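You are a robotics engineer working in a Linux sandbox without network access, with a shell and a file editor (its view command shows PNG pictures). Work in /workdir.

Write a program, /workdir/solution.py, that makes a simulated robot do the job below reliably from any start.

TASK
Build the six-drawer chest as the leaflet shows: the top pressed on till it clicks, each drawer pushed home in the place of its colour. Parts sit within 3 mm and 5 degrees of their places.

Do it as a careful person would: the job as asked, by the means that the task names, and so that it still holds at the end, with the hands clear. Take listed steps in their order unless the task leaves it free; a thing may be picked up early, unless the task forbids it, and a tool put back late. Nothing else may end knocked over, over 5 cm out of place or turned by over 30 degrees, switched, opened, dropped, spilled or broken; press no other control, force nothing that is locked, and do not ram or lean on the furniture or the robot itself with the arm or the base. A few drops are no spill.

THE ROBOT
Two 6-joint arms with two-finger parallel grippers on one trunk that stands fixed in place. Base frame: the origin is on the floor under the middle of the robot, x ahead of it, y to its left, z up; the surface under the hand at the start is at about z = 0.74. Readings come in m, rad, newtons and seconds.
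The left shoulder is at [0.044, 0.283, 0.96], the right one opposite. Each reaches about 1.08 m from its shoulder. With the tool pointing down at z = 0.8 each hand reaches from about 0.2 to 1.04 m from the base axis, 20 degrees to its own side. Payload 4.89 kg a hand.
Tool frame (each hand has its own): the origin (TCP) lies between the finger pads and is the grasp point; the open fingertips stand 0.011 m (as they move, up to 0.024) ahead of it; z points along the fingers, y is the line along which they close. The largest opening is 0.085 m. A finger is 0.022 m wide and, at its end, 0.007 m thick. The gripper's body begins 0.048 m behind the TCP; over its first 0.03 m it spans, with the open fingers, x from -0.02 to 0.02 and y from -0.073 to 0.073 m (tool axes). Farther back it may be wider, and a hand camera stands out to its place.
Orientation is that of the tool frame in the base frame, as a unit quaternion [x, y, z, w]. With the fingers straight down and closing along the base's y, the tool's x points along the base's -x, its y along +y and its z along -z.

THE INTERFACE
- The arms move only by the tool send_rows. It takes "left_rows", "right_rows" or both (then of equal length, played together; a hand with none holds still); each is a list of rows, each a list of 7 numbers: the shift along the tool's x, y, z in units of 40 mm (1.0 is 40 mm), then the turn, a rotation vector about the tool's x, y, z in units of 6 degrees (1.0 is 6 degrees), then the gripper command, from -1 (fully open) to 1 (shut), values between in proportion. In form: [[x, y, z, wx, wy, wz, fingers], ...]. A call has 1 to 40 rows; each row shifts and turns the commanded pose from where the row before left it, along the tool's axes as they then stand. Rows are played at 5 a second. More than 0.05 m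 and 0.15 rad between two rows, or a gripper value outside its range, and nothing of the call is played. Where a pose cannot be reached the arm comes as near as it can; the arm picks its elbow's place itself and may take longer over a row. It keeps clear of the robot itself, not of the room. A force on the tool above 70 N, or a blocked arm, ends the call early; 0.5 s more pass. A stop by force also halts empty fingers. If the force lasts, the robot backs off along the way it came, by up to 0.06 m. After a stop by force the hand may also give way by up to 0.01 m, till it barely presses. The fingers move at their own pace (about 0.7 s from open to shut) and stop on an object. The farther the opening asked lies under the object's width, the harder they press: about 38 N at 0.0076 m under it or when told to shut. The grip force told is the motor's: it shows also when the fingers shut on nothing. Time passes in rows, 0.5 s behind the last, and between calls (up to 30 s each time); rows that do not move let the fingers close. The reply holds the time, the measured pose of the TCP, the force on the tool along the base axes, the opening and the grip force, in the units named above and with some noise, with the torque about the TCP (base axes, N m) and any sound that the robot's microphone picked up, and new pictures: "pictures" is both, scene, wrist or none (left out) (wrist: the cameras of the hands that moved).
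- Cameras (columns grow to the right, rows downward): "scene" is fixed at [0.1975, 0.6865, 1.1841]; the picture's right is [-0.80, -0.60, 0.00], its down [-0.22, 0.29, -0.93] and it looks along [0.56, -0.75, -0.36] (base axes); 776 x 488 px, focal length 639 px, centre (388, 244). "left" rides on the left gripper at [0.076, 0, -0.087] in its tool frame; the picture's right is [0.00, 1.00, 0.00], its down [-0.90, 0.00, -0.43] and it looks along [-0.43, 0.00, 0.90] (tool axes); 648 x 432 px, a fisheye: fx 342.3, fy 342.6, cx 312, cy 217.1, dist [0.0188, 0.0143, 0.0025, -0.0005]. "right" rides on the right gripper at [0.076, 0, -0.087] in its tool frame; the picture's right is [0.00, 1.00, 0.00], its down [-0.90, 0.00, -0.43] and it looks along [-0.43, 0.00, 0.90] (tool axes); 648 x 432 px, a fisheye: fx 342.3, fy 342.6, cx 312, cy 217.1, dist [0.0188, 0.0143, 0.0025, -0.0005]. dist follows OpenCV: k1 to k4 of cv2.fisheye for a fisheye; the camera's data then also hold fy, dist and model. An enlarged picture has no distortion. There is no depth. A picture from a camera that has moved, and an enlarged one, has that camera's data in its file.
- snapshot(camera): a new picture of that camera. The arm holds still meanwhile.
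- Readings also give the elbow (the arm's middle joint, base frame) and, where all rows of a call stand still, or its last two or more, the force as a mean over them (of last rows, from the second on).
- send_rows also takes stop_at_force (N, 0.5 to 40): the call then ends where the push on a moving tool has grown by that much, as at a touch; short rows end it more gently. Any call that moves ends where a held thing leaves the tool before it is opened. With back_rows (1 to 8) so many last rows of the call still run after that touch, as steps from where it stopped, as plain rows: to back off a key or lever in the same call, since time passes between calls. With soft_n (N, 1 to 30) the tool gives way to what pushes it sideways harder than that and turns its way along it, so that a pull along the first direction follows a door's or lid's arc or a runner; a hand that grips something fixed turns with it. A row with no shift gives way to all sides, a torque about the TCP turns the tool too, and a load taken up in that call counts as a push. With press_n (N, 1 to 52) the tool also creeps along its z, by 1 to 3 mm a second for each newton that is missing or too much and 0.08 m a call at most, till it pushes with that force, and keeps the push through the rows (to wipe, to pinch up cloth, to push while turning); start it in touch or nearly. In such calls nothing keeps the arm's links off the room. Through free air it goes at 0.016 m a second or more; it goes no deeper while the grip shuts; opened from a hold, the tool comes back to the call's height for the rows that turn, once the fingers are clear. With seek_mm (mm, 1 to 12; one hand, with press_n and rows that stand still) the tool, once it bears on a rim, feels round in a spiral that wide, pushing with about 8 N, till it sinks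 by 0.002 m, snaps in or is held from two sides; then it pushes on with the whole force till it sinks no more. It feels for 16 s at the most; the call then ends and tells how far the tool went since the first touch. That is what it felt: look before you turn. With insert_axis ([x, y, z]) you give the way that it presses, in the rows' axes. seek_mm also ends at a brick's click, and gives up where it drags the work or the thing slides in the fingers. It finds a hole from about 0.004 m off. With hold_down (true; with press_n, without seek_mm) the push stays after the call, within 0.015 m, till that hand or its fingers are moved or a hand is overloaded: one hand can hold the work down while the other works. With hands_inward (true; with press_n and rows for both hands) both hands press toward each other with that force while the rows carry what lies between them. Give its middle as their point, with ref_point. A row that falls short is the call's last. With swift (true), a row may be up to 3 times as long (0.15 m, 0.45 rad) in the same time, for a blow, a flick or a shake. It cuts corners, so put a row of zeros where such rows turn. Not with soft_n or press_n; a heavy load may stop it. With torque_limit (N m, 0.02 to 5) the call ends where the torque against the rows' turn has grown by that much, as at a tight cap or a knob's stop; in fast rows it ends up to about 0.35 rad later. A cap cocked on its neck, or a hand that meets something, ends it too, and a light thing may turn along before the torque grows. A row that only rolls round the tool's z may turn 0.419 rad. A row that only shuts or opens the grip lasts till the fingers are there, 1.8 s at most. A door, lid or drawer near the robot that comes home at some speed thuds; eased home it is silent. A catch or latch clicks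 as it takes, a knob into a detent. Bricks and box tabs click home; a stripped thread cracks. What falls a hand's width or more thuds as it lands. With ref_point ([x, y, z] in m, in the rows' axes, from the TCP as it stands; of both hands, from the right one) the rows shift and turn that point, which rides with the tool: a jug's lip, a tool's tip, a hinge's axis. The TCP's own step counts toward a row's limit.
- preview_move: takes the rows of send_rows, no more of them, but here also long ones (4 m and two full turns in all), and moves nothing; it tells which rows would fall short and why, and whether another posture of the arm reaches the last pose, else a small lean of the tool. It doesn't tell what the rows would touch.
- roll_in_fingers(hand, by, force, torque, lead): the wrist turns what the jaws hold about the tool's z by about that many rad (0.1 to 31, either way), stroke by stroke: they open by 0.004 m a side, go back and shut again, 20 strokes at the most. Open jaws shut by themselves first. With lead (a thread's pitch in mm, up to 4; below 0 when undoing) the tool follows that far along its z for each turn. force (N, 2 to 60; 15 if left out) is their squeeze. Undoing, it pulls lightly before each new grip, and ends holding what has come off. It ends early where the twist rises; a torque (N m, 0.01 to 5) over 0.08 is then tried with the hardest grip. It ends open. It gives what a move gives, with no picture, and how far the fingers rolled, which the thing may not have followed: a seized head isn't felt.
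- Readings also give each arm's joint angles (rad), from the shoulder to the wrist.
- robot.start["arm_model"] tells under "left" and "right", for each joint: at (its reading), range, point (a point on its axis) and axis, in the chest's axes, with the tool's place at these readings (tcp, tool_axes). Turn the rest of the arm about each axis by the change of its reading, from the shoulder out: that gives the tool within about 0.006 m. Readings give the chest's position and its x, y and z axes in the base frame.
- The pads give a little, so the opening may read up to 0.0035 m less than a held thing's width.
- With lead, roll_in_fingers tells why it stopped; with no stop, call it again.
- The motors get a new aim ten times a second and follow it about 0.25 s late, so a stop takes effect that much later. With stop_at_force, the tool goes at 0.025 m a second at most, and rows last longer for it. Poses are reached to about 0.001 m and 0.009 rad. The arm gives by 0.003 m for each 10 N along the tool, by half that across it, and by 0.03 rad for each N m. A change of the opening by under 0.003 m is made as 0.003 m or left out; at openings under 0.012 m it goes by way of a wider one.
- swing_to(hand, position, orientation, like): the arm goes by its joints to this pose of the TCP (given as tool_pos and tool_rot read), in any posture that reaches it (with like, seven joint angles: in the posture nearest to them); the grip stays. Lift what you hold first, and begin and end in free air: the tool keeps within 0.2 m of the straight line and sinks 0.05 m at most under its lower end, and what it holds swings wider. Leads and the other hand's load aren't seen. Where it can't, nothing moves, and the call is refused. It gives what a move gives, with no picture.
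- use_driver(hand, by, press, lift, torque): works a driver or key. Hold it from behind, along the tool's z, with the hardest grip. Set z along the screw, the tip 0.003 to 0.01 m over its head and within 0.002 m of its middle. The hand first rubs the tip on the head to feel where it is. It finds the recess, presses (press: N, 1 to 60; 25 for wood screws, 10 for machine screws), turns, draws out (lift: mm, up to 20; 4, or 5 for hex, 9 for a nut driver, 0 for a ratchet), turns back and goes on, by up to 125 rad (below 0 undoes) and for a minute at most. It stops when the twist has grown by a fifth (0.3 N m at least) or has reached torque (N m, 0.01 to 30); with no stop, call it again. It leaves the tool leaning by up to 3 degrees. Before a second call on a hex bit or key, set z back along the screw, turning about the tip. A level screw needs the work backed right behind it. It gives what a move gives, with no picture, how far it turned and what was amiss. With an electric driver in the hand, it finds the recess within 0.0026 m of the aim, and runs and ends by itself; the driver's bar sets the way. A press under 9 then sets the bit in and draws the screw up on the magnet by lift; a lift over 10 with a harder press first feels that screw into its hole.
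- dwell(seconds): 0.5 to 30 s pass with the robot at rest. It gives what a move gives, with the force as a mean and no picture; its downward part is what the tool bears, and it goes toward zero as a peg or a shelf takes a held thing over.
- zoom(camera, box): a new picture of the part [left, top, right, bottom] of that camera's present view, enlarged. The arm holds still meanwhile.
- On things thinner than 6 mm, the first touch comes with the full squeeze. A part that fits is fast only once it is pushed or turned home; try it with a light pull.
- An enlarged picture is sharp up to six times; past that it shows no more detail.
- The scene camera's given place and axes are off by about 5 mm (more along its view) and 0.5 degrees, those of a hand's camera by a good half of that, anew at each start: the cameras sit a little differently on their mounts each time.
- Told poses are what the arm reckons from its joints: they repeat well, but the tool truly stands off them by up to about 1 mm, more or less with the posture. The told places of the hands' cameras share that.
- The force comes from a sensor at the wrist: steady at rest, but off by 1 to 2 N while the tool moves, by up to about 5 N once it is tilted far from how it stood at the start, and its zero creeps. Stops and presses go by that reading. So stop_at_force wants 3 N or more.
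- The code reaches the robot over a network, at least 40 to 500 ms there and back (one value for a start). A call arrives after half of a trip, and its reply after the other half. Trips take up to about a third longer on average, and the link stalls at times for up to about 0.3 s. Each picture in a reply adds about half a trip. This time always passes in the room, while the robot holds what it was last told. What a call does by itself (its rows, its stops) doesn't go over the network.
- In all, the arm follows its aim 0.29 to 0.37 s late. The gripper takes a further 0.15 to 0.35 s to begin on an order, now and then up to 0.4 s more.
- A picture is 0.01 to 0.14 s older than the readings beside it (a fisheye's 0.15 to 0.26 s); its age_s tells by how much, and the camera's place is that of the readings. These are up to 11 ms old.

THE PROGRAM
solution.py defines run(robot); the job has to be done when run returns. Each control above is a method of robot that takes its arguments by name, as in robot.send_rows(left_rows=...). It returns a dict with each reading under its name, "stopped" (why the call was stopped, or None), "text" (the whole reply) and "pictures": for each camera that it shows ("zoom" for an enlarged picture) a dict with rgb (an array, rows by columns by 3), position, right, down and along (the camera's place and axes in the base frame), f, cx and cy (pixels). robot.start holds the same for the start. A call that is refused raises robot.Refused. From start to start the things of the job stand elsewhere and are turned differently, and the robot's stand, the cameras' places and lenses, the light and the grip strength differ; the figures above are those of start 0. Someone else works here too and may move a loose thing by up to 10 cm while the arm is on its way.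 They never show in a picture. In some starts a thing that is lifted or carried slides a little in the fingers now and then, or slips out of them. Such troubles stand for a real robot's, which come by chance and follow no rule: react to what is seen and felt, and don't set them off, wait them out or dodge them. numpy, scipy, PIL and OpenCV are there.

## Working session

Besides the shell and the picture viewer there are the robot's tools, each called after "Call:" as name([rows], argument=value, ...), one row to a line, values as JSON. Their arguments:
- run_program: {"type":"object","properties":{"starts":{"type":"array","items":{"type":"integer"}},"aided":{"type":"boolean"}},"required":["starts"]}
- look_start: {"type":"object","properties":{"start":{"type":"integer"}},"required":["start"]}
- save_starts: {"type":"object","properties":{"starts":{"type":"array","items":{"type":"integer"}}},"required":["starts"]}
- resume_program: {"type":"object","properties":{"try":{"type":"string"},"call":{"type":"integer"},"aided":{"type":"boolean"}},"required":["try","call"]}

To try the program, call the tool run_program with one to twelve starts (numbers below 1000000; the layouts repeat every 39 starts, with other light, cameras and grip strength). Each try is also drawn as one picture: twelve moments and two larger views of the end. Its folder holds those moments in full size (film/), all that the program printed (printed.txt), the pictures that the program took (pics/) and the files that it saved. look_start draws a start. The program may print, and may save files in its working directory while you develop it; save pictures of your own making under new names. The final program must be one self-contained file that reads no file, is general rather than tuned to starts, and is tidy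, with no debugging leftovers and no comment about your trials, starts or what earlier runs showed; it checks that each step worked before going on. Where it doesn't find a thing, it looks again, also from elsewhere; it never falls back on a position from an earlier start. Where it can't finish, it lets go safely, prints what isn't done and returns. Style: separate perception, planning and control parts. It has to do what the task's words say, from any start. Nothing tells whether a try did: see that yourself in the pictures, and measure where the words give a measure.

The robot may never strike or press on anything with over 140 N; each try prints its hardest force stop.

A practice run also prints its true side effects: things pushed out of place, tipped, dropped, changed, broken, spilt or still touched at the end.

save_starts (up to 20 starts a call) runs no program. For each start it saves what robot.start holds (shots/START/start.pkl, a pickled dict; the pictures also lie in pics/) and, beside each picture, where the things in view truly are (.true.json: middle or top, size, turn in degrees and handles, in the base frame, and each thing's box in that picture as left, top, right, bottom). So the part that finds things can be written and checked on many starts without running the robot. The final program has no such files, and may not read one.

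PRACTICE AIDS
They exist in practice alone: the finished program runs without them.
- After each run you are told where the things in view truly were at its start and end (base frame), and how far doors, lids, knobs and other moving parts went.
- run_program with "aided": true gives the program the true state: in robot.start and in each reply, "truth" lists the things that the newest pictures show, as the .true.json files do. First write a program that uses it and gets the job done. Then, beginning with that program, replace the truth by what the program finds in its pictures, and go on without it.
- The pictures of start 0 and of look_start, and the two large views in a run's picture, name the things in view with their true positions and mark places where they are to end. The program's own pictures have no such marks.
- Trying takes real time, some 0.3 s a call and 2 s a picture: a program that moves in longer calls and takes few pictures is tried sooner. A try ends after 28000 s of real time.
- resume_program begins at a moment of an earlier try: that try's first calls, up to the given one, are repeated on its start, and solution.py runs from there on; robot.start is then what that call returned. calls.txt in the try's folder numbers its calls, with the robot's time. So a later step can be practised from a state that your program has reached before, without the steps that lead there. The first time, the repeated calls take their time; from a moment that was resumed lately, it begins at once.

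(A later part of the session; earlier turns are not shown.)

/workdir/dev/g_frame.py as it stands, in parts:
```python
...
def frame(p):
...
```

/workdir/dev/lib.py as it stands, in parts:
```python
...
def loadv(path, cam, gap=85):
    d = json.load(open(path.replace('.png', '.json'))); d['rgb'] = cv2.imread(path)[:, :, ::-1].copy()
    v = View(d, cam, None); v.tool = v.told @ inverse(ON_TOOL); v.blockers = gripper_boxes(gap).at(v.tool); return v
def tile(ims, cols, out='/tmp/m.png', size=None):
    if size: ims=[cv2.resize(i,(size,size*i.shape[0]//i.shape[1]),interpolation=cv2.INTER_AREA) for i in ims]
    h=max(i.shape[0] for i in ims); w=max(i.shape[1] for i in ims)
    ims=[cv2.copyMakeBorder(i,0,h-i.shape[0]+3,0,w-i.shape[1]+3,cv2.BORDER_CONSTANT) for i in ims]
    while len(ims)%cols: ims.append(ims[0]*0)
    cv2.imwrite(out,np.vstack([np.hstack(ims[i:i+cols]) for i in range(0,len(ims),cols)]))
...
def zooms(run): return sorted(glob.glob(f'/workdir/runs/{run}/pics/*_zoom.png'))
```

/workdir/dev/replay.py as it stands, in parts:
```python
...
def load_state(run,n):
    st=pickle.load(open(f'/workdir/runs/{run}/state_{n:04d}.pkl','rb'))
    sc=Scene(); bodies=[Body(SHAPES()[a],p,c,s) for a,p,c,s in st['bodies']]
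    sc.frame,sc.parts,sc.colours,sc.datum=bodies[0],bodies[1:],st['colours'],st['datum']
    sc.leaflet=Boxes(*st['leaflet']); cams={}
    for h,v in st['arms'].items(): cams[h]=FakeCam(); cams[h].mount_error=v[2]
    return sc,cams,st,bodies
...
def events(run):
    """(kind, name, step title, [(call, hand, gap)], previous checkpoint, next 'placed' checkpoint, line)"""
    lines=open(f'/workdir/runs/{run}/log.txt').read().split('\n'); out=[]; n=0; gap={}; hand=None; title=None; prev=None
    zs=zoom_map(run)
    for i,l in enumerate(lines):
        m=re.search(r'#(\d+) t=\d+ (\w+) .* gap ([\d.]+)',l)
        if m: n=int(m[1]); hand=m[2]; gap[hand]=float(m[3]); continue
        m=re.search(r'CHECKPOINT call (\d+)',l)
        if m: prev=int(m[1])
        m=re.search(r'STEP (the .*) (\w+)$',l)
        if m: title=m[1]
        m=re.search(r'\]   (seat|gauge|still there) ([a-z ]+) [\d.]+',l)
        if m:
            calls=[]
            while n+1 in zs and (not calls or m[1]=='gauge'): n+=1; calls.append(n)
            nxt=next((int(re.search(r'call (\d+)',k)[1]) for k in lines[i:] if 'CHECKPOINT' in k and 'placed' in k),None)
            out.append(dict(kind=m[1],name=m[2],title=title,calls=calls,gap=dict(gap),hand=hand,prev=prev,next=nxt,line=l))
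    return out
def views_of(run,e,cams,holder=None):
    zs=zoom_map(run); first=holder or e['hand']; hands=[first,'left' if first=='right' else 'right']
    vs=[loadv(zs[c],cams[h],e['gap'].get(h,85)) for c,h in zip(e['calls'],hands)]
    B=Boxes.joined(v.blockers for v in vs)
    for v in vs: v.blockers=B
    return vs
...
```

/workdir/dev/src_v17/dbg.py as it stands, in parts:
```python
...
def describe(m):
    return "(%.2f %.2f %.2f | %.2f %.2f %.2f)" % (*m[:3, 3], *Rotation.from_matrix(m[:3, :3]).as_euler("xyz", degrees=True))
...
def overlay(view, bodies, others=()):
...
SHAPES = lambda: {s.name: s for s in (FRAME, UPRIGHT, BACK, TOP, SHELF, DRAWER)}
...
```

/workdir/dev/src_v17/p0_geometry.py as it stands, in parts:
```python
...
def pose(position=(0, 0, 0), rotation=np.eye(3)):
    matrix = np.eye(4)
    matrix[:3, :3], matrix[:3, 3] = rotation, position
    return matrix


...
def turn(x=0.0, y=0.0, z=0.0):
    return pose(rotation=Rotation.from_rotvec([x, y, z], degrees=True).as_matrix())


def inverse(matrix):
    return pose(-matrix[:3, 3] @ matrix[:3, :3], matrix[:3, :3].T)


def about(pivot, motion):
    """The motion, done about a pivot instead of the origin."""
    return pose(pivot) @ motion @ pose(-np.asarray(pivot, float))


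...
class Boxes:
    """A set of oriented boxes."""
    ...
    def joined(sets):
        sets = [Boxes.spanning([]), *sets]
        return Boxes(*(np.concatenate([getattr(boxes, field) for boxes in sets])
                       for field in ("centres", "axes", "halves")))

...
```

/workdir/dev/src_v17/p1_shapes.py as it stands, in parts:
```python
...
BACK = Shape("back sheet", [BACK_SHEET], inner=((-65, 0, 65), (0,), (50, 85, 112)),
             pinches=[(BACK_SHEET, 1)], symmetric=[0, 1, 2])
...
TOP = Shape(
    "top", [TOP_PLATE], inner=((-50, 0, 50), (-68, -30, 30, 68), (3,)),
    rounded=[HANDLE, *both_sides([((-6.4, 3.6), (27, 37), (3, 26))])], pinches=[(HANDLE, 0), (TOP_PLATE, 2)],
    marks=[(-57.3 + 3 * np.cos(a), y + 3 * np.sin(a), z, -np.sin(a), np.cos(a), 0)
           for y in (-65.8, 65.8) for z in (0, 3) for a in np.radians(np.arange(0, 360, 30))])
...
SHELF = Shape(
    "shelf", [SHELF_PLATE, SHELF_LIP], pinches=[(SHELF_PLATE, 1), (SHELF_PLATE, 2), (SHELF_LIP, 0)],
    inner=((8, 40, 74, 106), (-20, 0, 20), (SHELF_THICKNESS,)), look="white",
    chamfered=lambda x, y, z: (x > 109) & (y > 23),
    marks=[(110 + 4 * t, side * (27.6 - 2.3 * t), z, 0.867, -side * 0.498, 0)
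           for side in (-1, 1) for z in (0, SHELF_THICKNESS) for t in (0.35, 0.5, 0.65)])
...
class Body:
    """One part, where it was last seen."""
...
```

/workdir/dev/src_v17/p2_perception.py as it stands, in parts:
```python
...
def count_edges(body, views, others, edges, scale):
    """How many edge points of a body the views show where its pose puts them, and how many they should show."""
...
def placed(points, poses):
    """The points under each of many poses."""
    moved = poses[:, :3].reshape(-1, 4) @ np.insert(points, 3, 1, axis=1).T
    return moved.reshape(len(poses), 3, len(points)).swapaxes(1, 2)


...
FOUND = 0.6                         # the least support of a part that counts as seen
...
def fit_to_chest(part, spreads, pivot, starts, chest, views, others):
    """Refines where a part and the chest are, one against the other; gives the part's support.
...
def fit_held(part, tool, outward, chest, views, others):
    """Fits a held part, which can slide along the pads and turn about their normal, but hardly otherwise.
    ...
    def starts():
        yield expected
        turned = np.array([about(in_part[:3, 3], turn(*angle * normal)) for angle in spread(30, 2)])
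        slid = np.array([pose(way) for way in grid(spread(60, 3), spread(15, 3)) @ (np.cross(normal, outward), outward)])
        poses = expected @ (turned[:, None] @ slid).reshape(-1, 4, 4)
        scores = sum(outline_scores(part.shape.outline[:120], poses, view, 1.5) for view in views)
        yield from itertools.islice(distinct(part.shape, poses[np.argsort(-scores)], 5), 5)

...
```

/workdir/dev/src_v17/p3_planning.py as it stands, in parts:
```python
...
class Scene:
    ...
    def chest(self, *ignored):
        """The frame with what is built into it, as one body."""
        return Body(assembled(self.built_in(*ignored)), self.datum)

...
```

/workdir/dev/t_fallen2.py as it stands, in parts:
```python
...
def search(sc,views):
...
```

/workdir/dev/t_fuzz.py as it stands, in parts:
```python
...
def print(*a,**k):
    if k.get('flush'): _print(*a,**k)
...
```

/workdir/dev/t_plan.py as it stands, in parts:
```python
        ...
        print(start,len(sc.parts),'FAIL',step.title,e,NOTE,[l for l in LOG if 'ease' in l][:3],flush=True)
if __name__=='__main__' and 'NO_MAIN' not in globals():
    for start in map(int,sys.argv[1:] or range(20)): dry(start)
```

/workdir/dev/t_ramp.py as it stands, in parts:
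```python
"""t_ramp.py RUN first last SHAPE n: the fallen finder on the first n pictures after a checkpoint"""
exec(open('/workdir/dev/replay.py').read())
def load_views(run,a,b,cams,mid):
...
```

```bash
cd /workdir; cat > dev/t_held.py <<'EOF'
exec(open('/workdir/dev/replay.py').read())
import itertools
def case(run, pattern):
    e=next(e for e in events(run) if pattern in e['line'])
    lines=open(f'/workdir/runs/{run}/log.txt').read().split('\n'); i=lines.index(e['line'])
    num=lambda s:[float(v) for v in re.findall(r'-?\d+\.\d+',s)]
    P=lambda v: pose(v[:3],Rotation.from_euler('xyz',v[3:6],degrees=True).as_matrix())
    moved=P(num(e['line'].split('moved')[1])[:6]); frame=P(num(e['line'].split('frame')[1])); part=frame@P(num(lines[i+1].split('frame')[1]))
    sc,cams,st,bodies=load_state(run,e['prev'])
    return e,sc,cams,part@inverse(moved),part
if __name__=='__main__':
  ims=[]
  for run,pat in (('028_start79','11.58 0.03'),('024_start54','1.72 -0.14 3.36'),('028_start84','0.04 1.05 -0.82'),('024_start42','6.45 0.27')):
    e,sc,cams,expected,got=case(run,pat); print(run,e['calls'],e['hand'],e['gap'])
    views=views_of(run,e,cams); chest=sc.chest()
    for name,start in (('expected',expected),('got',got)):
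        b=Body(SHELF,start); in_part=inverse(start)@views[0].tool
        fit_to_chest(b,(3,.4,3,.6,4,.6),in_part[:3,3],[start],chest,views,[])
        print('  ',name,describe(inverse(start)@b.pose),count_edges(b,views,[chest],SHELF.edges,0.2),len(SHELF.edges))
        ims.append(overlay(views[0],[b,chest]))
  tile(ims,4,size=480)
EOF
OMP_NUM_THREADS=1 python3 dev/t_held.py; sed -n 1,224p src/p1_shapes.py
```

```text
028_start79 [] right {'left': 8.8, 'right': 0.0}
# ======================================================================================
# Shapes of the kit's parts and of the gripper
# ======================================================================================

def sharp_edges(spans, step=2.0):
    """Points along the edges of a union of boxes.

    Each row holds a point, the edge's direction, the normals of the two faces that meet there,
    and 1 where the edge is convex.
    """
    spans = np.sort(np.array(spans, float), axis=2)
    low, high = spans[..., 0], spans[..., 1]
    axes = np.eye(3)
    rows = []
    for span, axis, ends in itertools.product(spans, range(3), itertools.product((0, 1), repeat=2)):
        across = [(axis + 1) % 3, (axis + 2) % 3]
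        count = int(np.ptp(span[axis]) / step)
        points = np.zeros((count, 3))
        points[:, axis] = span[axis, 0] + (np.arange(count) + 0.5) / max(count, 1) * np.ptp(span[axis])
        points[:, across] = span[across, ends]
        sides = np.array([(a * axes[across[0]], b * axes[across[1]]) for a in (-1, 1) for b in (-1, 1)])
        probes = (points[:, None] + 0.03 * sides.sum(1))[:, :, None]
        filled = ((probes > low) & (probes < high)).all(3).any(2)
        for point, quarters in zip(points, filled):
            if quarters.sum() == 1:
                rows.append([*point, *axes[axis], *-sides[quarters.argmax()].ravel(), 1])
            elif quarters.sum() == 3:
                rows.append([*point, *axes[axis], *sides[quarters.argmin()].ravel(), 0])
    return np.unique(np.round(rows, 3), axis=0)


def both_sides(spans):
    """The boxes and their mirror images across y = 0."""
    return [(x, (side * y[0], side * y[1]), z) for x, y, z in spans for side in (-1, 1)]


def corner_frames(boxes):
    """A pose at each corner of the boxes' larger faces, with x and y along the two edges."""
    frames = []
    for centre, half, signs in ((*box, signs) for box in zip(boxes.centres, boxes.halves) for signs in CORNER_SIGNS):
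        for first, second in itertools.permutations(-np.diag(signs)[half > 14], 2):
            frames.append(pose(centre + signs * half, np.array([first, second, np.cross(first, second)]).T))
    return np.array(frames)


class Shape:
    """A kind of part.

    spans are its sharp-edged boxes and rounded those whose edges show less exactly in a picture;
    chamfered tells which points of the edges a chamfer takes away; hull stands for it in clearance
    checks; inner points lie in one plane and have its look, grey, white or tinted, from any side;
    marks are points and directions of edges that only one of its two ends has; pinches are boxes
    that the fingers can squeeze, each along one axis; half a turn about a symmetric axis changes nothing.
    """

    def __init__(self, name, spans, inner, rounded=(), hull=None, marks=(), chamfered=None, look="grey",
                 pinches=(), symmetric=()):
        self.name, self.look, self.pinches = name, look, pinches
        self.solid = Boxes.spanning([*spans, *rounded])
        self.hull = Boxes.spanning(hull) if hull else self.solid
        self.inner = grid(*inner)
        self.centre = self.inner.mean(0)
        self.normal = 1.0 * (np.ptp(self.inner, axis=0) == 0)
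        self.marks = np.array(marks, float).reshape(-1, 6)
        edges = sharp_edges(spans)
        if chamfered:
            edges = edges[~chamfered(edges[:, 0], np.abs(edges[:, 1]), edges[:, 2])]
        self.edges = np.vstack([edges[:, :6], self.marks])
        self.all_edges = np.vstack([self.edges, sharp_edges(rounded)[:, :6]]) if rounded else self.edges
        convex = edges[edges[:, 12] > 0]
        self.outline = convex[np.random.default_rng(0).permutation(len(convex))[:240]]
        self.corners = corner_frames(self.hull)
        self.half_turns = [about(self.hull.centres[0], turn(*180 * axis)) for axis in np.eye(3)]
        self.symmetries = [np.eye(4), *(self.half_turns[axis] for axis in symmetric)]

    def outer_edges(self, direction, depth):
        """The edges that lie within some depth of the end that points this way."""
        along = self.edges[:, :3] @ direction
        return self.edges[along > along.max() - depth]


TABLE_HEIGHT = 740.0
BOARD_THICKNESS = 12.0
FLOOR = 10.0                        # top of the frame's base
POST_TOP = 130.0
POST_ROWS = (-65.8, 0.0, 65.8)
FRONT = -61.35                      # face of the front posts
COLUMNS = (32.9, -32.9)             # middles of the left and the right opening
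RIB_TOPS = (48.0, 89.0)
SHELF_THICKNESS = 3.0
LIP = 5.0                           # hangs down from a shelf's front edge
RISER_HEIGHT = 12.0                 # shelves lie this high above the kit's board
RACK_HEIGHT = 20.0


def frame_shape():
    """The frame; its origin is under the middle of its base, and x points to its back."""
    posts, mouth = (FLOOR, POST_TOP), (FLOOR, POST_TOP - 2)
    base = ((-61.3, 61.3), (-79.8, 79.8), (0, FLOOR))
    spans, hull = [base], [base]
    for y, (outer, wide, narrow, inner) in itertools.product(
            POST_ROWS, ((FRONT, -52.7, -51.9, -45.85), (52.35, 49.7, 48.85, 42.85))):
        hull.append(((outer, inner), (y - 4.5, y + 4.5), posts))
        spans += [((outer, wide), (y - 4.5, y + 4.5), posts), ((wide, narrow), (y - 2.92, y + 2.92), mouth)]
        for side in (-1, 1):
            spans += [((wide, inner), (y + side * 2.92, y + side * 4.5), posts),
                      ((narrow, inner), (y + side * 2.07, y + side * 2.92), mouth)]
    spans += both_sides([((48.35, 61.35), (75.75, 79.8), posts), ((48.35, 52.55), (70.3, 75.75), posts),
                         ((56.65, 61.35), (70.3, 75.75), posts)])
    pins_and_blocks = both_sides([((-59.8, -54.8), (63.3, 68.3), (POST_TOP, POST_TOP + 8)),
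                                  ((-71, -62), (68, 89), (0, 8)), ((-62, -50), (80.3, 89), (0, 8)),
                                  ((62, 71), (68, 89), (0, 8)), ((50, 62), (80.3, 89), (0, 8))])
    hull += both_sides([((48.35, 61.35), (70.3, 79.8), posts)]) + pins_and_blocks
    return Shape("frame", spans, ((-45, 0, 45), (-55, -25, 25, 55), (FLOOR,)), pins_and_blocks, hull)


FRAME = frame_shape()

# The two kinds of plate have their origin in the middle of the lower edge and x along it.
UPRIGHT_BODY = ((-44, 44), (-4.5, 4.5), (1.3, 118))
UPRIGHT = Shape(
    "upright",
    [UPRIGHT_BODY, ((-50, 50), (-1.5, 1.5), (1.3, 118)),
     *(((-42.5, 42.5), (-9.5, 9.5), (z - 4.3, z - 1.8)) for z in (38, 79)),
     *(((-41, 41), (-8.1, 8.1), (z - 1.8, z)) for z in (38, 79))],
    inner=((-38, 0, 38), (0,), (50, 85, 112)), rounded=[((-48, 48), (-0.5, 0.5), (0, 1.3))],
    chamfered=lambda x, y, z: (y < 9) & (y > 4.4) & np.isclose(z % 41, 36.2), symmetric=[2],
    pinches=[(UPRIGHT_BODY, 1), (((-41, 41), (-9.5, 9.5), (33.7, 79)), 2)])
BACK_SHEET = ((-75.5, 75.5), (-1.5, 1.5), (0, 118))
BACK = Shape("back sheet", [BACK_SHEET], inner=((-65, 0, 65), (0,), (50, 85, 112)),
             pinches=[(BACK_SHEET, 1)], symmetric=[0, 1, 2])

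TOP_PLATE, HANDLE = ((-61.4, 61.4), (-79.8, 79.8), (0, 3)), ((-8.4, 5.6), (-40, 40), (26, 36))
TOP = Shape(
    "top", [TOP_PLATE], inner=((-50, 0, 50), (-68, -30, 30, 68), (3,)),
    rounded=[HANDLE, *both_sides([((-6.4, 3.6), (27, 37), (3, 26))])], pinches=[(HANDLE, 0), (TOP_PLATE, 2)],
    marks=[(-57.3 + 3 * np.cos(a), y + 3 * np.sin(a), z, -np.sin(a), np.cos(a), 0)
           for y in (-65.8, 65.8) for z in (0, 3) for a in np.radians(np.arange(0, 360, 30))])

# Shelves and drawers have their origin at the lower front edge of what slides in, and x to the back.
SHELF_PLATE, SHELF_LIP = ((0, 114), (-27.6, 27.6), (0, SHELF_THICKNESS)), ((0, 2), (-27.6, 27.6), (-LIP, 0))
SHELF = Shape(
    "shelf", [SHELF_PLATE, SHELF_LIP], pinches=[(SHELF_PLATE, 1), (SHELF_PLATE, 2), (SHELF_LIP, 0)],
    inner=((8, 40, 74, 106), (-20, 0, 20), (SHELF_THICKNESS,)), look="white",
    chamfered=lambda x, y, z: (x > 109) & (y > 23),
    marks=[(110 + 4 * t, side * (27.6 - 2.3 * t), z, 0.867, -side * 0.498, 0)
           for side in (-1, 1) for z in (0, SHELF_THICKNESS) for t in (0.35, 0.5, 0.65)])
KNOB = ((-18.4, -2.4), (-9, 9), (13, 23))
DRAWER_BODY, DRAWER_FRONT = ((0, 112), (-26.9, 26.9), (0, 30)), ((-2.4, 0), (-29.75, 29.75), (0, 36))
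DRAWER_BACK, DRAWER_SIDES = ((106, 112), (-26.9, 26.9), (3, 30)), both_sides([((0, 106), (24.4, 26.9), (3, 30))])
DRAWER = Shape(
    "drawer", [((0, 112), (-26.9, 26.9), (0, 3)), DRAWER_BACK, DRAWER_FRONT, *DRAWER_SIDES],
    inner=((6, 38, 72, 104), (-20, 0, 20), (22,)), rounded=[KNOB], hull=[DRAWER_BODY, DRAWER_FRONT, KNOB],
    look="tinted", chamfered=lambda x, y, z: (x > 107) & (y > 23),
    pinches=[(DRAWER_BODY, 1), (DRAWER_BODY, 2), *((side, 1) for side in DRAWER_SIDES)])
DRAWER_COLOURS = ("red", "yellow", "blue")
KIT = {DRAWER: 6, UPRIGHT: 3, BACK: 1, TOP: 1, SHELF: 4}

# The board, the racks and the risers, relative to the parts that come on them.
STANDS = {FRAME: [((-231, 109), (-430, 430), (-BOARD_THICKNESS, 0))],
          UPRIGHT: both_sides([((-30, 30), (5, 15), (0, RACK_HEIGHT))]),
          BACK: both_sides([((-41, 41), (2, 12), (0, RACK_HEIGHT))]),
          SHELF: [((18, 102), (-17, 17), (-RISER_HEIGHT, 0))]}
# The leaflet leans back on a stand; this is the space around it, relative to its drawing of the finished chest.
LEAFLET = Boxes.spanning([((-42, 150), (-250, 190), (-70, 285))]).at(turn(y=28))


@dataclass(eq=False)
class Body:
    """One part, where it was last seen."""
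    shape: Shape
    pose: np.ndarray
    colour: str = "grey"
    seat: np.ndarray = None         # its place relative to the frame, once it is built in

    @property
    def name(self):
        return self.shape.name if self.colour == "grey" else f"{self.colour} {self.shape.name}"

    @property
    def centre(self):
        return transform(self.pose, self.shape.centre)

    @property
    def hull(self):
        return self.shape.hull.at(self.pose)

    @property
    def solid(self):
        return self.shape.solid.at(self.pose)


def assembled(parts):
    """The shape of the frame with parts built in; of theirs, it has the edges that have no play."""
    shape = copy.copy(FRAME)
    shape.solid = Boxes.joined([FRAME.solid, *(part.shape.solid.at(part.seat) for part in parts)])
    for part in parts:
        if part.shape in (TOP, SHELF):
            edges = part.shape.edges[part.shape.edges[:, 4] > 0.999]
            shape.edges = np.vstack([shape.edges, edges + (*part.seat[:3, 3], 0, 0, 0)])
    return shape


FULL_OPENING = 85.2


def fingertip(opening):
    """How far the fingertips stand ahead of the TCP; they swing on links of 57 mm."""
    return 57 * np.sqrt(1 - (opening / 114 - 0.096) ** 2) - 32.2


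def gripper_boxes(opening):
    """The gripper with its camera and the wrist behind it, in the tool frame."""
    inner, tip = opening / 2, fingertip(opening)
    width = np.interp(opening, (0, 21, 59, 85), (63, 66, 70, 76))
    fingers = both_sides([((-11, 11), (inner, inner + 7.5), (tip - 6, tip)),
                          ((-11, 11), (inner, inner + 13.5), (tip - 38, tip - 6)),
                          ((-15, 15), (inner, inner + 22), (tip - 45, tip - 38)),
                          ((-20, 20), (inner, inner + 34), (-48, tip - 45))])
    return Boxes.spanning(fingers + [
        ((-20, 20), (-width, width), (-78, -48)), ((-32, 32), (-width, width), (-103, -78)),
        ((-40, 40), (-40, 40), (-182, -103)), ((-60, 60), (-60, 60), (-302, -182)),
        ((-58, -33), (-19, 19), (-122, -82)),
        ((63, 102), (-16, 16), (-118, -81)), ((30, 63), (-16, 16), (-118, -97))])Traceback (most recent call last):
  File "/workdir/dev/t_held.py", line 17, in <module>
    b=Body(SHELF,start); in_part=inverse(start)@views[0].tool
                                                ~~~~~^^^
IndexError: list index out of range
```

View /tmp/m.png

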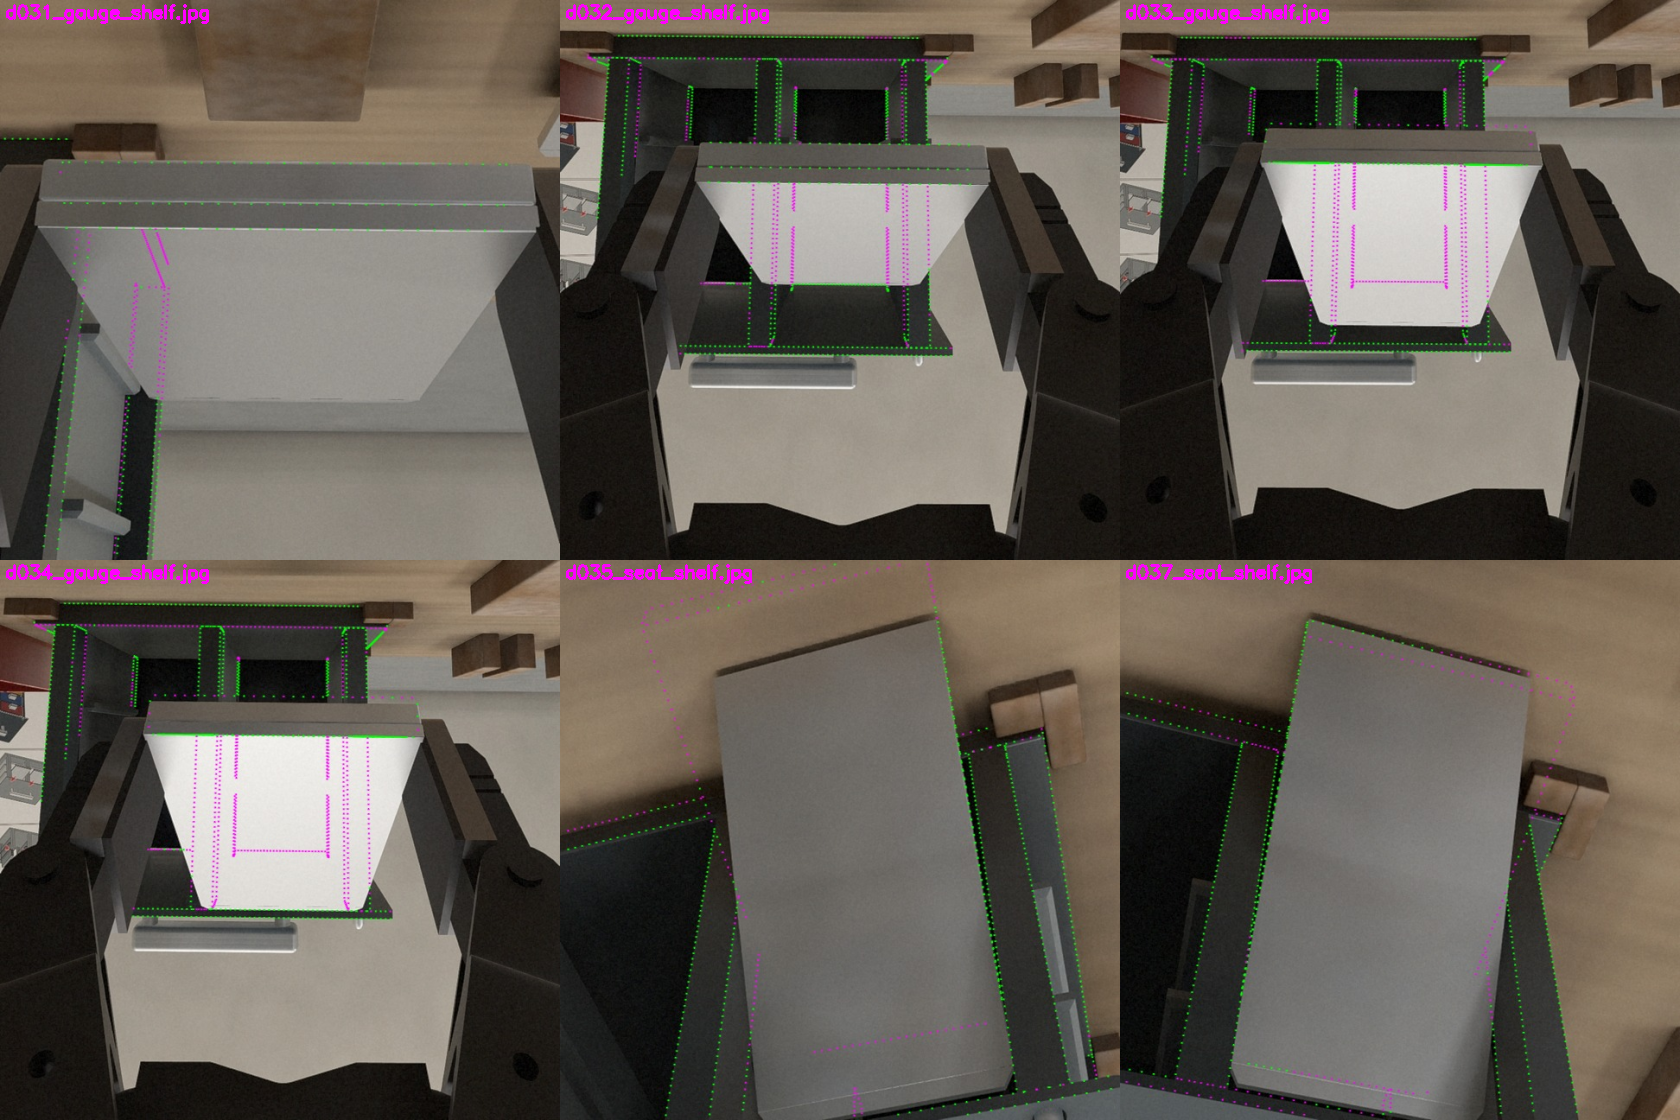

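```bash
cd /workdir; ls runs/028_start79/pics | head -5; cat $(ls runs/028_start79/pics/*zoom.json | head -1); sed -n 228,236p runs/028_start79/calls.txt; ls runs
```

```text
000_left.json
000_left.png
000_right.json
000_right.png
000_scene.json
{"position": [0.662, -0.0796, 1.2032], "right": [0.0004, 1.0, 0.002], "down": [0.8161, -0.0015, 0.5779], "along": [0.5779, 0.0014, -0.8161], "f": 502.7, "cx": 328.2, "cy": 493.5, "age_s": 0.206}228 513.7 s send_rows
229 517.2 s send_rows
230 519.4 s send_rows
231 521.8 s send_rows
232 522.1 s zoom
233 525.6 s send_rows
234 527.1 s send_rows
235 527.4 s zoom
236 529.6 s send_rows
002_start0
003_start0
004_start0
005_start0
006_start0
007_start0
007_start1
007_start3
007_start5
008_start0
008_start1
008_start11
008_start19
009_start0
010_start0
011_start0
011_start1
011_start16
012_start1
013_start1
014_start0
014_start1
014_start2
014_start3
014_start4
014_start5
015_start1
015_start10
015_start11
015_start12
015_start13
015_start3
015_start4
015_start5
015_start6
015_start7
015_start8
015_start9
016_start1
016_start10
016_start11
016_start2
016_start3
016_start4
016_start9
017_start0
017_start12
017_start13
017_start14
017_start15
017_start16
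017_start5
017_start6
017_start7
017_start8
018_start0
018_start1
018_start12
018_start13
018_start14
018_start5
018_start6
018_start7
018_start8
019_start0
019_start5
020_start5
021_start0
022_start0
023_start0
024_start40
024_start41
024_start42
024_start43
024_start48
024_start49
024_start50
024_start53
024_start54
024_start56
024_start57
024_start58
025_start41
025_start42
025_start43
025_start48
025_start50
025_start54
025_start56
025_start57
025_start58
026_start42
026_start48
026_start50
026_start56
026_start57
026_start80
027_start42
027_start48
027_start50
027_start56
028_start42
028_start43
028_start50
028_start56
028_start78
028_start79
028_start83
028_start84
028_start85
028_start86
```

```bash
cd /workdir; cat > dev/t_held.py <<'EOF'
"""replays the held fits of runs: t_held.py NAME RUN..."""
exec(open('/workdir/dev/replay.py').read())
num=lambda s:[float(v) for v in re.findall(r'-?\d+\.\d+',s)]
P=lambda v: pose(v[:3],Rotation.from_euler('xyz',v[3:6],degrees=True).as_matrix())
small=lambda im: cv2.resize(im,(32,32),interpolation=cv2.INTER_AREA).astype(float)
def gauges(run, name):
    lines=open(f'/workdir/runs/{run}/log.txt').read().split('\n')
    files=sorted(glob.glob(f'/workdir/runs/{run}/d*_gauge_*.jpg')); zs=zooms(run); thumbs=None; prev=None; k=0
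    for i,l in enumerate(lines):
        m=re.search(r'CHECKPOINT call (\d+)',l)
        if m: prev=int(m[1])
        m=re.search(r'\]   gauge ([a-z ]+) [\d.]+',l)
        if not m: continue
        f=files[k]; k+=1
        if name not in m[1]: continue
        if thumbs is None: thumbs=np.array([small(((cv2.imread(z)/255.)**.8*255).astype(np.uint8)) for z in zs])
        im=cv2.imread(f); w=im.shape[0]
        pics=[zs[np.abs(thumbs-small(im[:,j*w:(j+1)*w])).mean((1,2,3)).argmin()] for j in range(round(im.shape[1]/w))]
        moved=P(num(l.split('moved')[1])[:6]); frame=P(num(l.split('frame')[1])); part=frame@P(num(lines[i+1].split('frame')[1]))
        sc,cams,st,bodies=load_state(run,prev); shape=SHAPES()[m[1] if 'drawer' not in m[1] else 'drawer']
        chest=sc.chest(); seen=Body(chest.shape,frame); got=Body(shape,part); best=None
        for hands in (('left','right'),('right','left')):
            tool=loadv(pics[0],cams[hands[0]]).tool; axis=np.abs((inverse(part)@tool)[:3,1]).argmax()
            gap={'shelf':(2,55,3),'drawer':(0,53.8,30),'upright':(0,9,45),'back sheet':(0,3,0),'top':(14,0,3)}[shape.name][axis]
            views=[loadv(p,cams[h],g) for p,h,g in zip(pics,hands,(gap,68))]
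            B=Boxes.joined(v.blockers for v in views)
            for v in views: v.blockers=B
            s=count_edges(got,views,[seen],shape.edges,.3)[0]+count_edges(seen,views,[got],seen.shape.edges,.3)[0]
            if best is None or s>best[0]: best=s,views
        yield dict(file=os.path.basename(f),line=lines[i-1][7:].strip(),views=best[1],expected=part@inverse(moved),got=part,shape=shape,scene=sc,rating=num(l[7:])[0])
def outward_of(g):
    t=(inverse(g['expected'])@g['views'][0].tool); z=-t[:3,2]; n=np.abs(t[:3,1]).round()
    if g['shape'] is SHELF and n[1] and z[2]>0: return np.array((0,0,1))
    o=np.zeros(3); j=np.abs(z*(1-n)).argmax(); o[j]=np.sign(z[j]); return o
if __name__=='__main__':
  ims=[]
  def debug_print(*a): pass
  for run,pat in (('028_start79','d031'),('024_start54','0.63, 1.0'),('028_start84','0.76, 0.76'),('024_start42','0.5, 0.91')):
    g=next(g for g in gauges(run,'shelf') if pat in g['file'] or pat in g['line']); views=g['views']; print(run,g['file'],len(views))
    for name in ('expected','got'):
        chest=g['scene'].chest(); start=g[name]
        b=Body(SHELF,start); in_part=inverse(start)@views[0].tool
        fit_to_chest(b,(3,.4,3,.6,4,.6),in_part[:3,3],[start],chest,views,[])
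        print('  ',name,describe(inverse(start)@b.pose),count_edges(b,views,[chest],SHELF.edges,0.2),len(SHELF.edges))
        ims.append(overlay(views[0],[b,chest]))
  tile(ims,4,size=480)
EOF
OMP_NUM_THREADS=1 python3 dev/t_held.py
```

```text
028_start79 d031_gauge_shelf.jpg 1
   expected (2.35 0.22 -0.45 | -0.11 -3.12 -1.55) (np.int64(135), 182) 396
   got (1.68 0.00 -0.03 | 0.08 0.27 0.00) (np.int64(84), 88) 396
024_start54 d035_gauge_shelf.jpg 1
   expected (-1.53 0.30 4.22 | -0.01 -1.13 0.10) (np.int64(121), 185) 396
   got (0.16 -0.06 -0.01 | -0.00 0.44 -0.02) (np.int64(87), 87) 396
028_start84 d038_gauge_shelf.jpg 2
   expected (0.12 0.42 -0.62 | -0.58 -0.19 -0.13) (np.int64(266), 301) 396
   got (0.05 -0.24 0.25 | -0.41 0.18 0.11) (np.int64(338), 423) 396
024_start42 d039_gauge_shelf.jpg 1
   expected (0.47 -0.37 -5.83 | -0.59 -1.63 0.06) (np.int64(86), 180) 396
   got (-0.01 -0.05 -0.00 | 0.09 0.05 0.04) (np.int64(145), 158) 396
```

View /tmp/m.png

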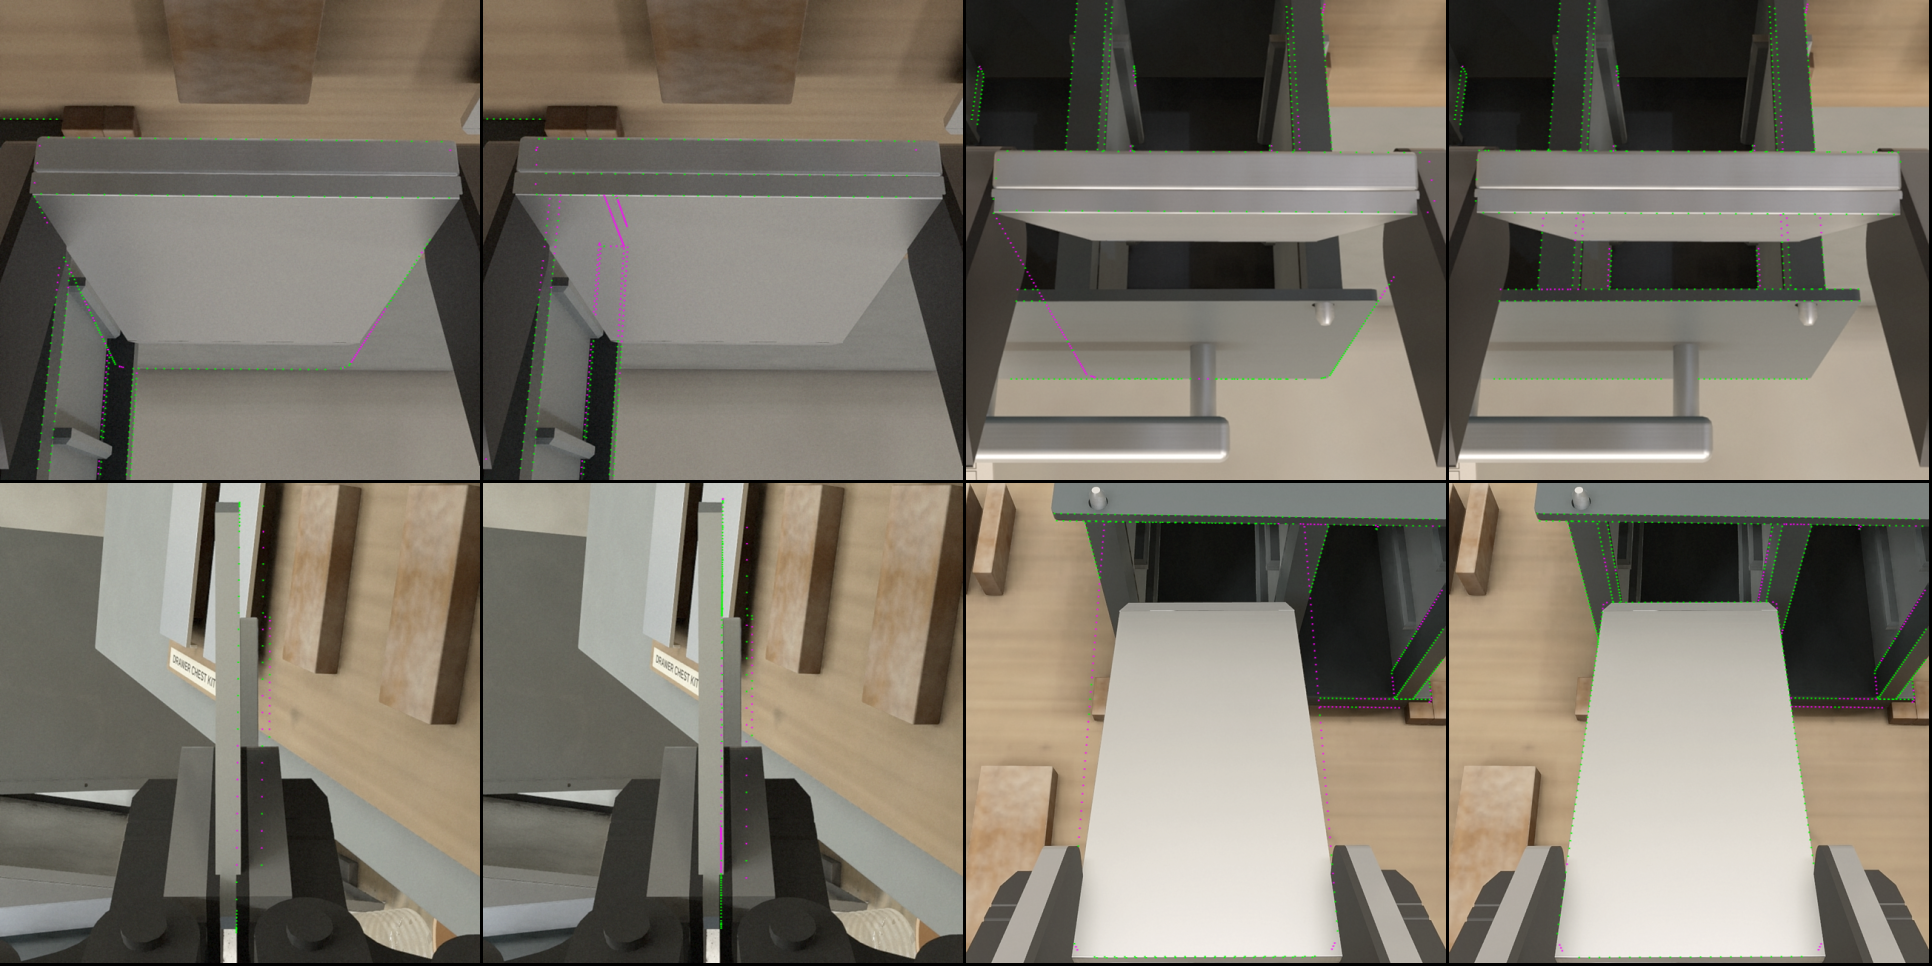

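```bash
cd /workdir; cat > dev/t_held2.py <<'EOF'
"""held fits from perturbed starts: t_held2.py NAME RUN..."""
__name__='x'
exec(open('/workdir/dev/t_held.py').read())
def debug_print(*a): pass
dice=np.random.default_rng(0); name=sys.argv[1]; n=bad=miss=0; t=time.time(); ims=[]
for run in sys.argv[2:]:
    for g in gauges(run,name):
        views=g['views']; tool=views[0].tool; shape=g['shape']; out=outward_of(g)
        in_part=inverse(g['got'])@tool; normal=np.abs(in_part[:3,1]).round()
        if len(views)==1 and shape in (BACK,TOP,SHELF) and normal@shape.normal: continue
        for k in range(3):
            if k==0: start=g['expected']
            else:
                way=dice.normal(0,4,2)@(np.cross(normal,out),out); ang=dice.normal(0,4*k)
                start=g['got']@pose(way)@about(in_part[:3,3],turn(*ang*normal))
            b=Body(shape,start); chest=g['scene'].chest()
            r=fit_held(b,tool,out,chest,views,[])
            err=np.linalg.norm(placed(shape.inner[[0,-1]],np.array([b.pose]))-placed(shape.inner[[0,-1]],np.array([g['got']])),axis=2).max()
            n+=1
            if r<FOUND or err>3.5:
                bad+=r>=FOUND; miss+=r<FOUND
                print(run,g['file'],k,'r %.2f (was %.2f) err %.1f'%(r,g['rating'],err),describe(inverse(g['got'])@b.pose),flush=True)
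                ims.append(overlay(views[0],[b,chest]))
print(name,n,'bad',bad,'missed',miss,round(time.time()-t),'s')
if ims: tile(ims[:15],5,f'/tmp/h_{name}.png',size=380)
EOF
export OMP_NUM_THREADS=1; R=$(cd runs; ls -d 028_* 024_start54 024_start42 024_start53); (python3 dev/t_held2.py shelf $R > /tmp/a.txt 2>&1 & python3 dev/t_held2.py drawer $(cd runs; ls -d 028_start8*) > /tmp/b.txt 2>&1; wait); cat /tmp/a.txt /tmp/b.txt | cut -c1-140
```

```text
024_start53 d030_gauge_shelf.jpg 2 r 0.99 (was 0.95) err 32.0 (1.23 -0.06 -0.80 | 0.01 17.01 -0.00)
024_start53 d040_gauge_shelf.jpg 2 r 0.97 (was 0.99) err 42.8 (16.53 -0.01 -6.34 | -0.04 19.09 -0.01)
024_start54 d029_gauge_shelf.jpg 1 r 0.95 (was 0.99) err 45.6 (5.59 0.02 -2.02 | 0.08 24.07 -0.01)
024_start54 d030_gauge_shelf.jpg 2 r 0.97 (was 0.91) err 37.2 (2.65 -0.19 -1.06 | -0.22 19.77 -0.03)
024_start54 d035_gauge_shelf.jpg 1 r 1.00 (was 1.00) err 11.4 (0.17 -0.07 -0.04 | 0.01 -6.19 0.04)
024_start54 d035_gauge_shelf.jpg 2 r 1.00 (was 1.00) err 6.6 (-0.05 -0.06 0.04 | 0.00 3.60 -0.01)
024_start54 d036_gauge_shelf.jpg 0 r 0.99 (was 0.98) err 10.3 (-0.10 -0.02 -0.00 | -0.04 -5.54 0.07)
024_start54 d036_gauge_shelf.jpg 1 r 0.99 (was 0.98) err 10.2 (-0.27 -0.01 -0.04 | -0.03 -5.54 0.06)
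024_start54 d036_gauge_shelf.jpg 2 r 0.73 (was 0.98) err 35.7 (-35.55 0.28 1.12 | -0.13 2.52 0.04)
028_start42 d037_gauge_shelf.jpg 2 r 0.95 (was 0.99) err 36.6 (7.09 0.01 -2.56 | -0.08 18.58 -0.07)
028_start43 d035_gauge_shelf.jpg 1 r 0.98 (was 1.00) err 41.3 (6.27 -0.01 -2.36 | -0.05 21.44 0.01)
028_start43 d040_gauge_shelf.jpg 2 r 0.92 (was 0.99) err 44.6 (16.76 0.00 -6.50 | 0.01 20.10 0.01)
028_start43 d046_gauge_shelf.jpg 2 r 0.86 (was 1.00) err 49.0 (-9.96 -0.06 -4.00 | -0.13 23.08 -0.01)
028_start50 d036_gauge_shelf.jpg 1 r 0.99 (was 1.00) err 41.1 (5.96 -0.12 -2.16 | -0.17 21.41 0.01)
028_start56 d030_gauge_shelf.jpg 1 r 0.97 (was 1.00) err 43.4 (14.15 -0.00 -5.71 | -0.08 20.20 -0.01)
028_start56 d040_gauge_shelf.jpg 0 r 0.84 (was 1.00) err 4.4 (-4.10 -0.23 -1.26 | 0.04 -1.03 0.45)
028_start56 d040_gauge_shelf.jpg 2 r 0.96 (was 1.00) err 46.4 (10.54 0.02 -7.31 | 0.09 21.43 0.06)
028_start56 d045_gauge_shelf.jpg 1 r 0.94 (was 1.00) err 45.0 (6.66 0.04 -2.54 | 0.00 23.44 0.00)
028_start56 d046_gauge_shelf.jpg 2 r 0.98 (was 0.97) err 36.0 (13.42 -0.09 -4.41 | -0.40 16.40 -0.01)
028_start78 d029_gauge_shelf.jpg 2 r 0.97 (was 1.00) err 40.8 (10.47 -0.00 -3.70 | -0.08 20.20 -0.01)
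028_start79 d031_gauge_shelf.jpg 1 r 0.97 (was 0.99) err 3.8 (3.73 -0.01 -0.03 | 0.17 -0.54 -0.01)
028_start79 d031_gauge_shelf.jpg 2 r 1.00 (was 0.99) err 40.5 (-11.68 0.20 -0.21 | 0.29 -19.88 -0.23)
028_start79 d032_gauge_shelf.jpg 1 r 0.92 (was 0.99) err 16.7 (-16.64 -0.04 -0.61 | 0.03 -0.24 -0.03)
028_start79 d033_gauge_shelf.jpg 2 r 0.94 (was 0.89) err 12.9 (12.88 -0.15 0.16 | -0.03 0.34 -0.08)
028_start79 d034_gauge_shelf.jpg 1 r 0.97 (was 0.90) err 25.2 (25.23 0.00 -0.08 | 0.00 -0.07 0.01)
028_start79 d034_gauge_shelf.jpg 2 r 0.95 (was 0.90) err 20.4 (20.25 -0.10 0.04 | -0.00 1.29 -0.03)
028_start79 d047_gauge_shelf.jpg 1 r 0.90 (was 1.00) err 36.6 (1.84 -0.03 -0.24 | -0.05 19.88 -0.02)
028_start84 d044_gauge_shelf.jpg 2 r 0.98 (was 0.99) err 37.8 (0.80 -0.02 0.02 | -0.16 20.56 -0.02)
028_start84 d048_gauge_shelf.jpg 1 r 0.97 (was 0.99) err 40.0 (15.12 -0.03 -5.34 | -0.11 18.12 0.01)
028_start85 d036_gauge_shelf.jpg 1 r 0.97 (was 0.99) err 42.7 (15.17 0.00 -5.92 | 0.01 19.54 0.00)
028_start86 d029_gauge_shelf.jpg 2 r 0.94 (was 1.00) err 38.5 (0.63 -0.07 -0.59 | -0.11 20.62 0.00)
028_start86 d034_gauge_shelf.jpg 1 r 0.97 (was 1.00) err 43.3 (11.08 0.01 -4.45 | 0.12 21.22 -0.00)
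028_start86 d039_gauge_shelf.jpg 1 r 0.93 (was 0.99) err 52.1 (14.90 -0.00 -6.18 | -0.01 25.27 0.01)
shelf 321 bad 33 missed 0 171 s
028_start84 d083_gauge_red_drawer.jpg 1 r 0.72 (was 0.82) err 13.6 (9.90 -0.58 -8.36 | -0.48 -12.43 0.18)
028_start84 d083_gauge_red_drawer.jpg 2 r 0.72 (was 0.82) err 13.6 (9.96 -0.60 -8.47 | -0.46 -12.49 0.17)
drawer 240 bad 2 missed 0 95 s
```

```bash
cd /workdir; sed -n 278,318p src/p2_perception.py; cat dev/edit.py
```

```text
            shown = np.flatnonzero(view.project(placed(shape.centre[None], poses)[:, 0])[1])
            if fallen:
                shown = shown[faces(view, shape, poses[shown])]
            for some in np.array_split(shown, len(shown) // 500 + 1):
                row[some] = score(poses[some], view) + 1e-6
        return table.sum(0) / np.maximum((table > 0).sum(0), 2) if fallen else table.max(0)

    def by_outline(poses, count):
        return scores(poses, lambda some, view: outline_scores(shape.outline[:count], some, view, 2.5))

    look = "grey" if fallen and shape is SHELF else shape.look
    kept, merits = np.zeros((0, 4, 4)), np.zeros(0)
    for poses in batches:
        poses = poses[scores(poses, functools.partial(colour_scores, shape, look)) >= 0.6]
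        kept, merits = np.concatenate([kept, poses]), np.concatenate([merits, by_outline(poses, 24)])
        best = np.argsort(-merits)[:6000]
        kept, merits = kept[best], merits[best]
    return kept[np.argsort(-by_outline(kept, 200))]


def faces(view, shape, poses):
    """For each pose, whether the view has most of the shape in it, and not edge-on."""
    points = placed(shape.inner, poses)
    slant = (unit(points.mean(1) - view.pose[:3, 3]) * (poses[:, :3, :3] @ shape.normal)).sum(1)
    return (view.project(points)[1].mean(1) > 0.6) & (np.abs(slant) > 0.2)


def distinct(shape, poses, apart):
    """Yields the poses in their order, but for those that lie near an earlier one."""
    while len(poses):
        yield poses[0]
        ends = placed(shape.inner[[0, -1]], poses)
        poses = poses[np.linalg.norm(ends - ends[0], axis=2).max(1) > apart]


def level_poses(shape, views, middle, half_size, yaws, others=()):
    """Yields for each yaw the level poses at the height of middle, all over a region.

    They lie wherever the views show the shape's look and none of the other bodies stands.
    """
    spots = grid(spread(half_size[0], 4), spread(half_size[1], 4), (0,)) + middle
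def sub(path, old, new, count=1):
    path='/workdir/src/'+path if not path.startswith('/') else path
    s=open(path).read(); assert s.count(old)>=1, (path, old[:80]); open(path,'w').write(s.replace(old,new,count))
def between(path, first, last, new):
    path='/workdir/src/'+path if not path.startswith('/') else path
    s=open(path).read(); a=s.index(first); b=s.index(last,a) if last else len(s); open(path,'w').write(s[:a]+new+s[b:])
```

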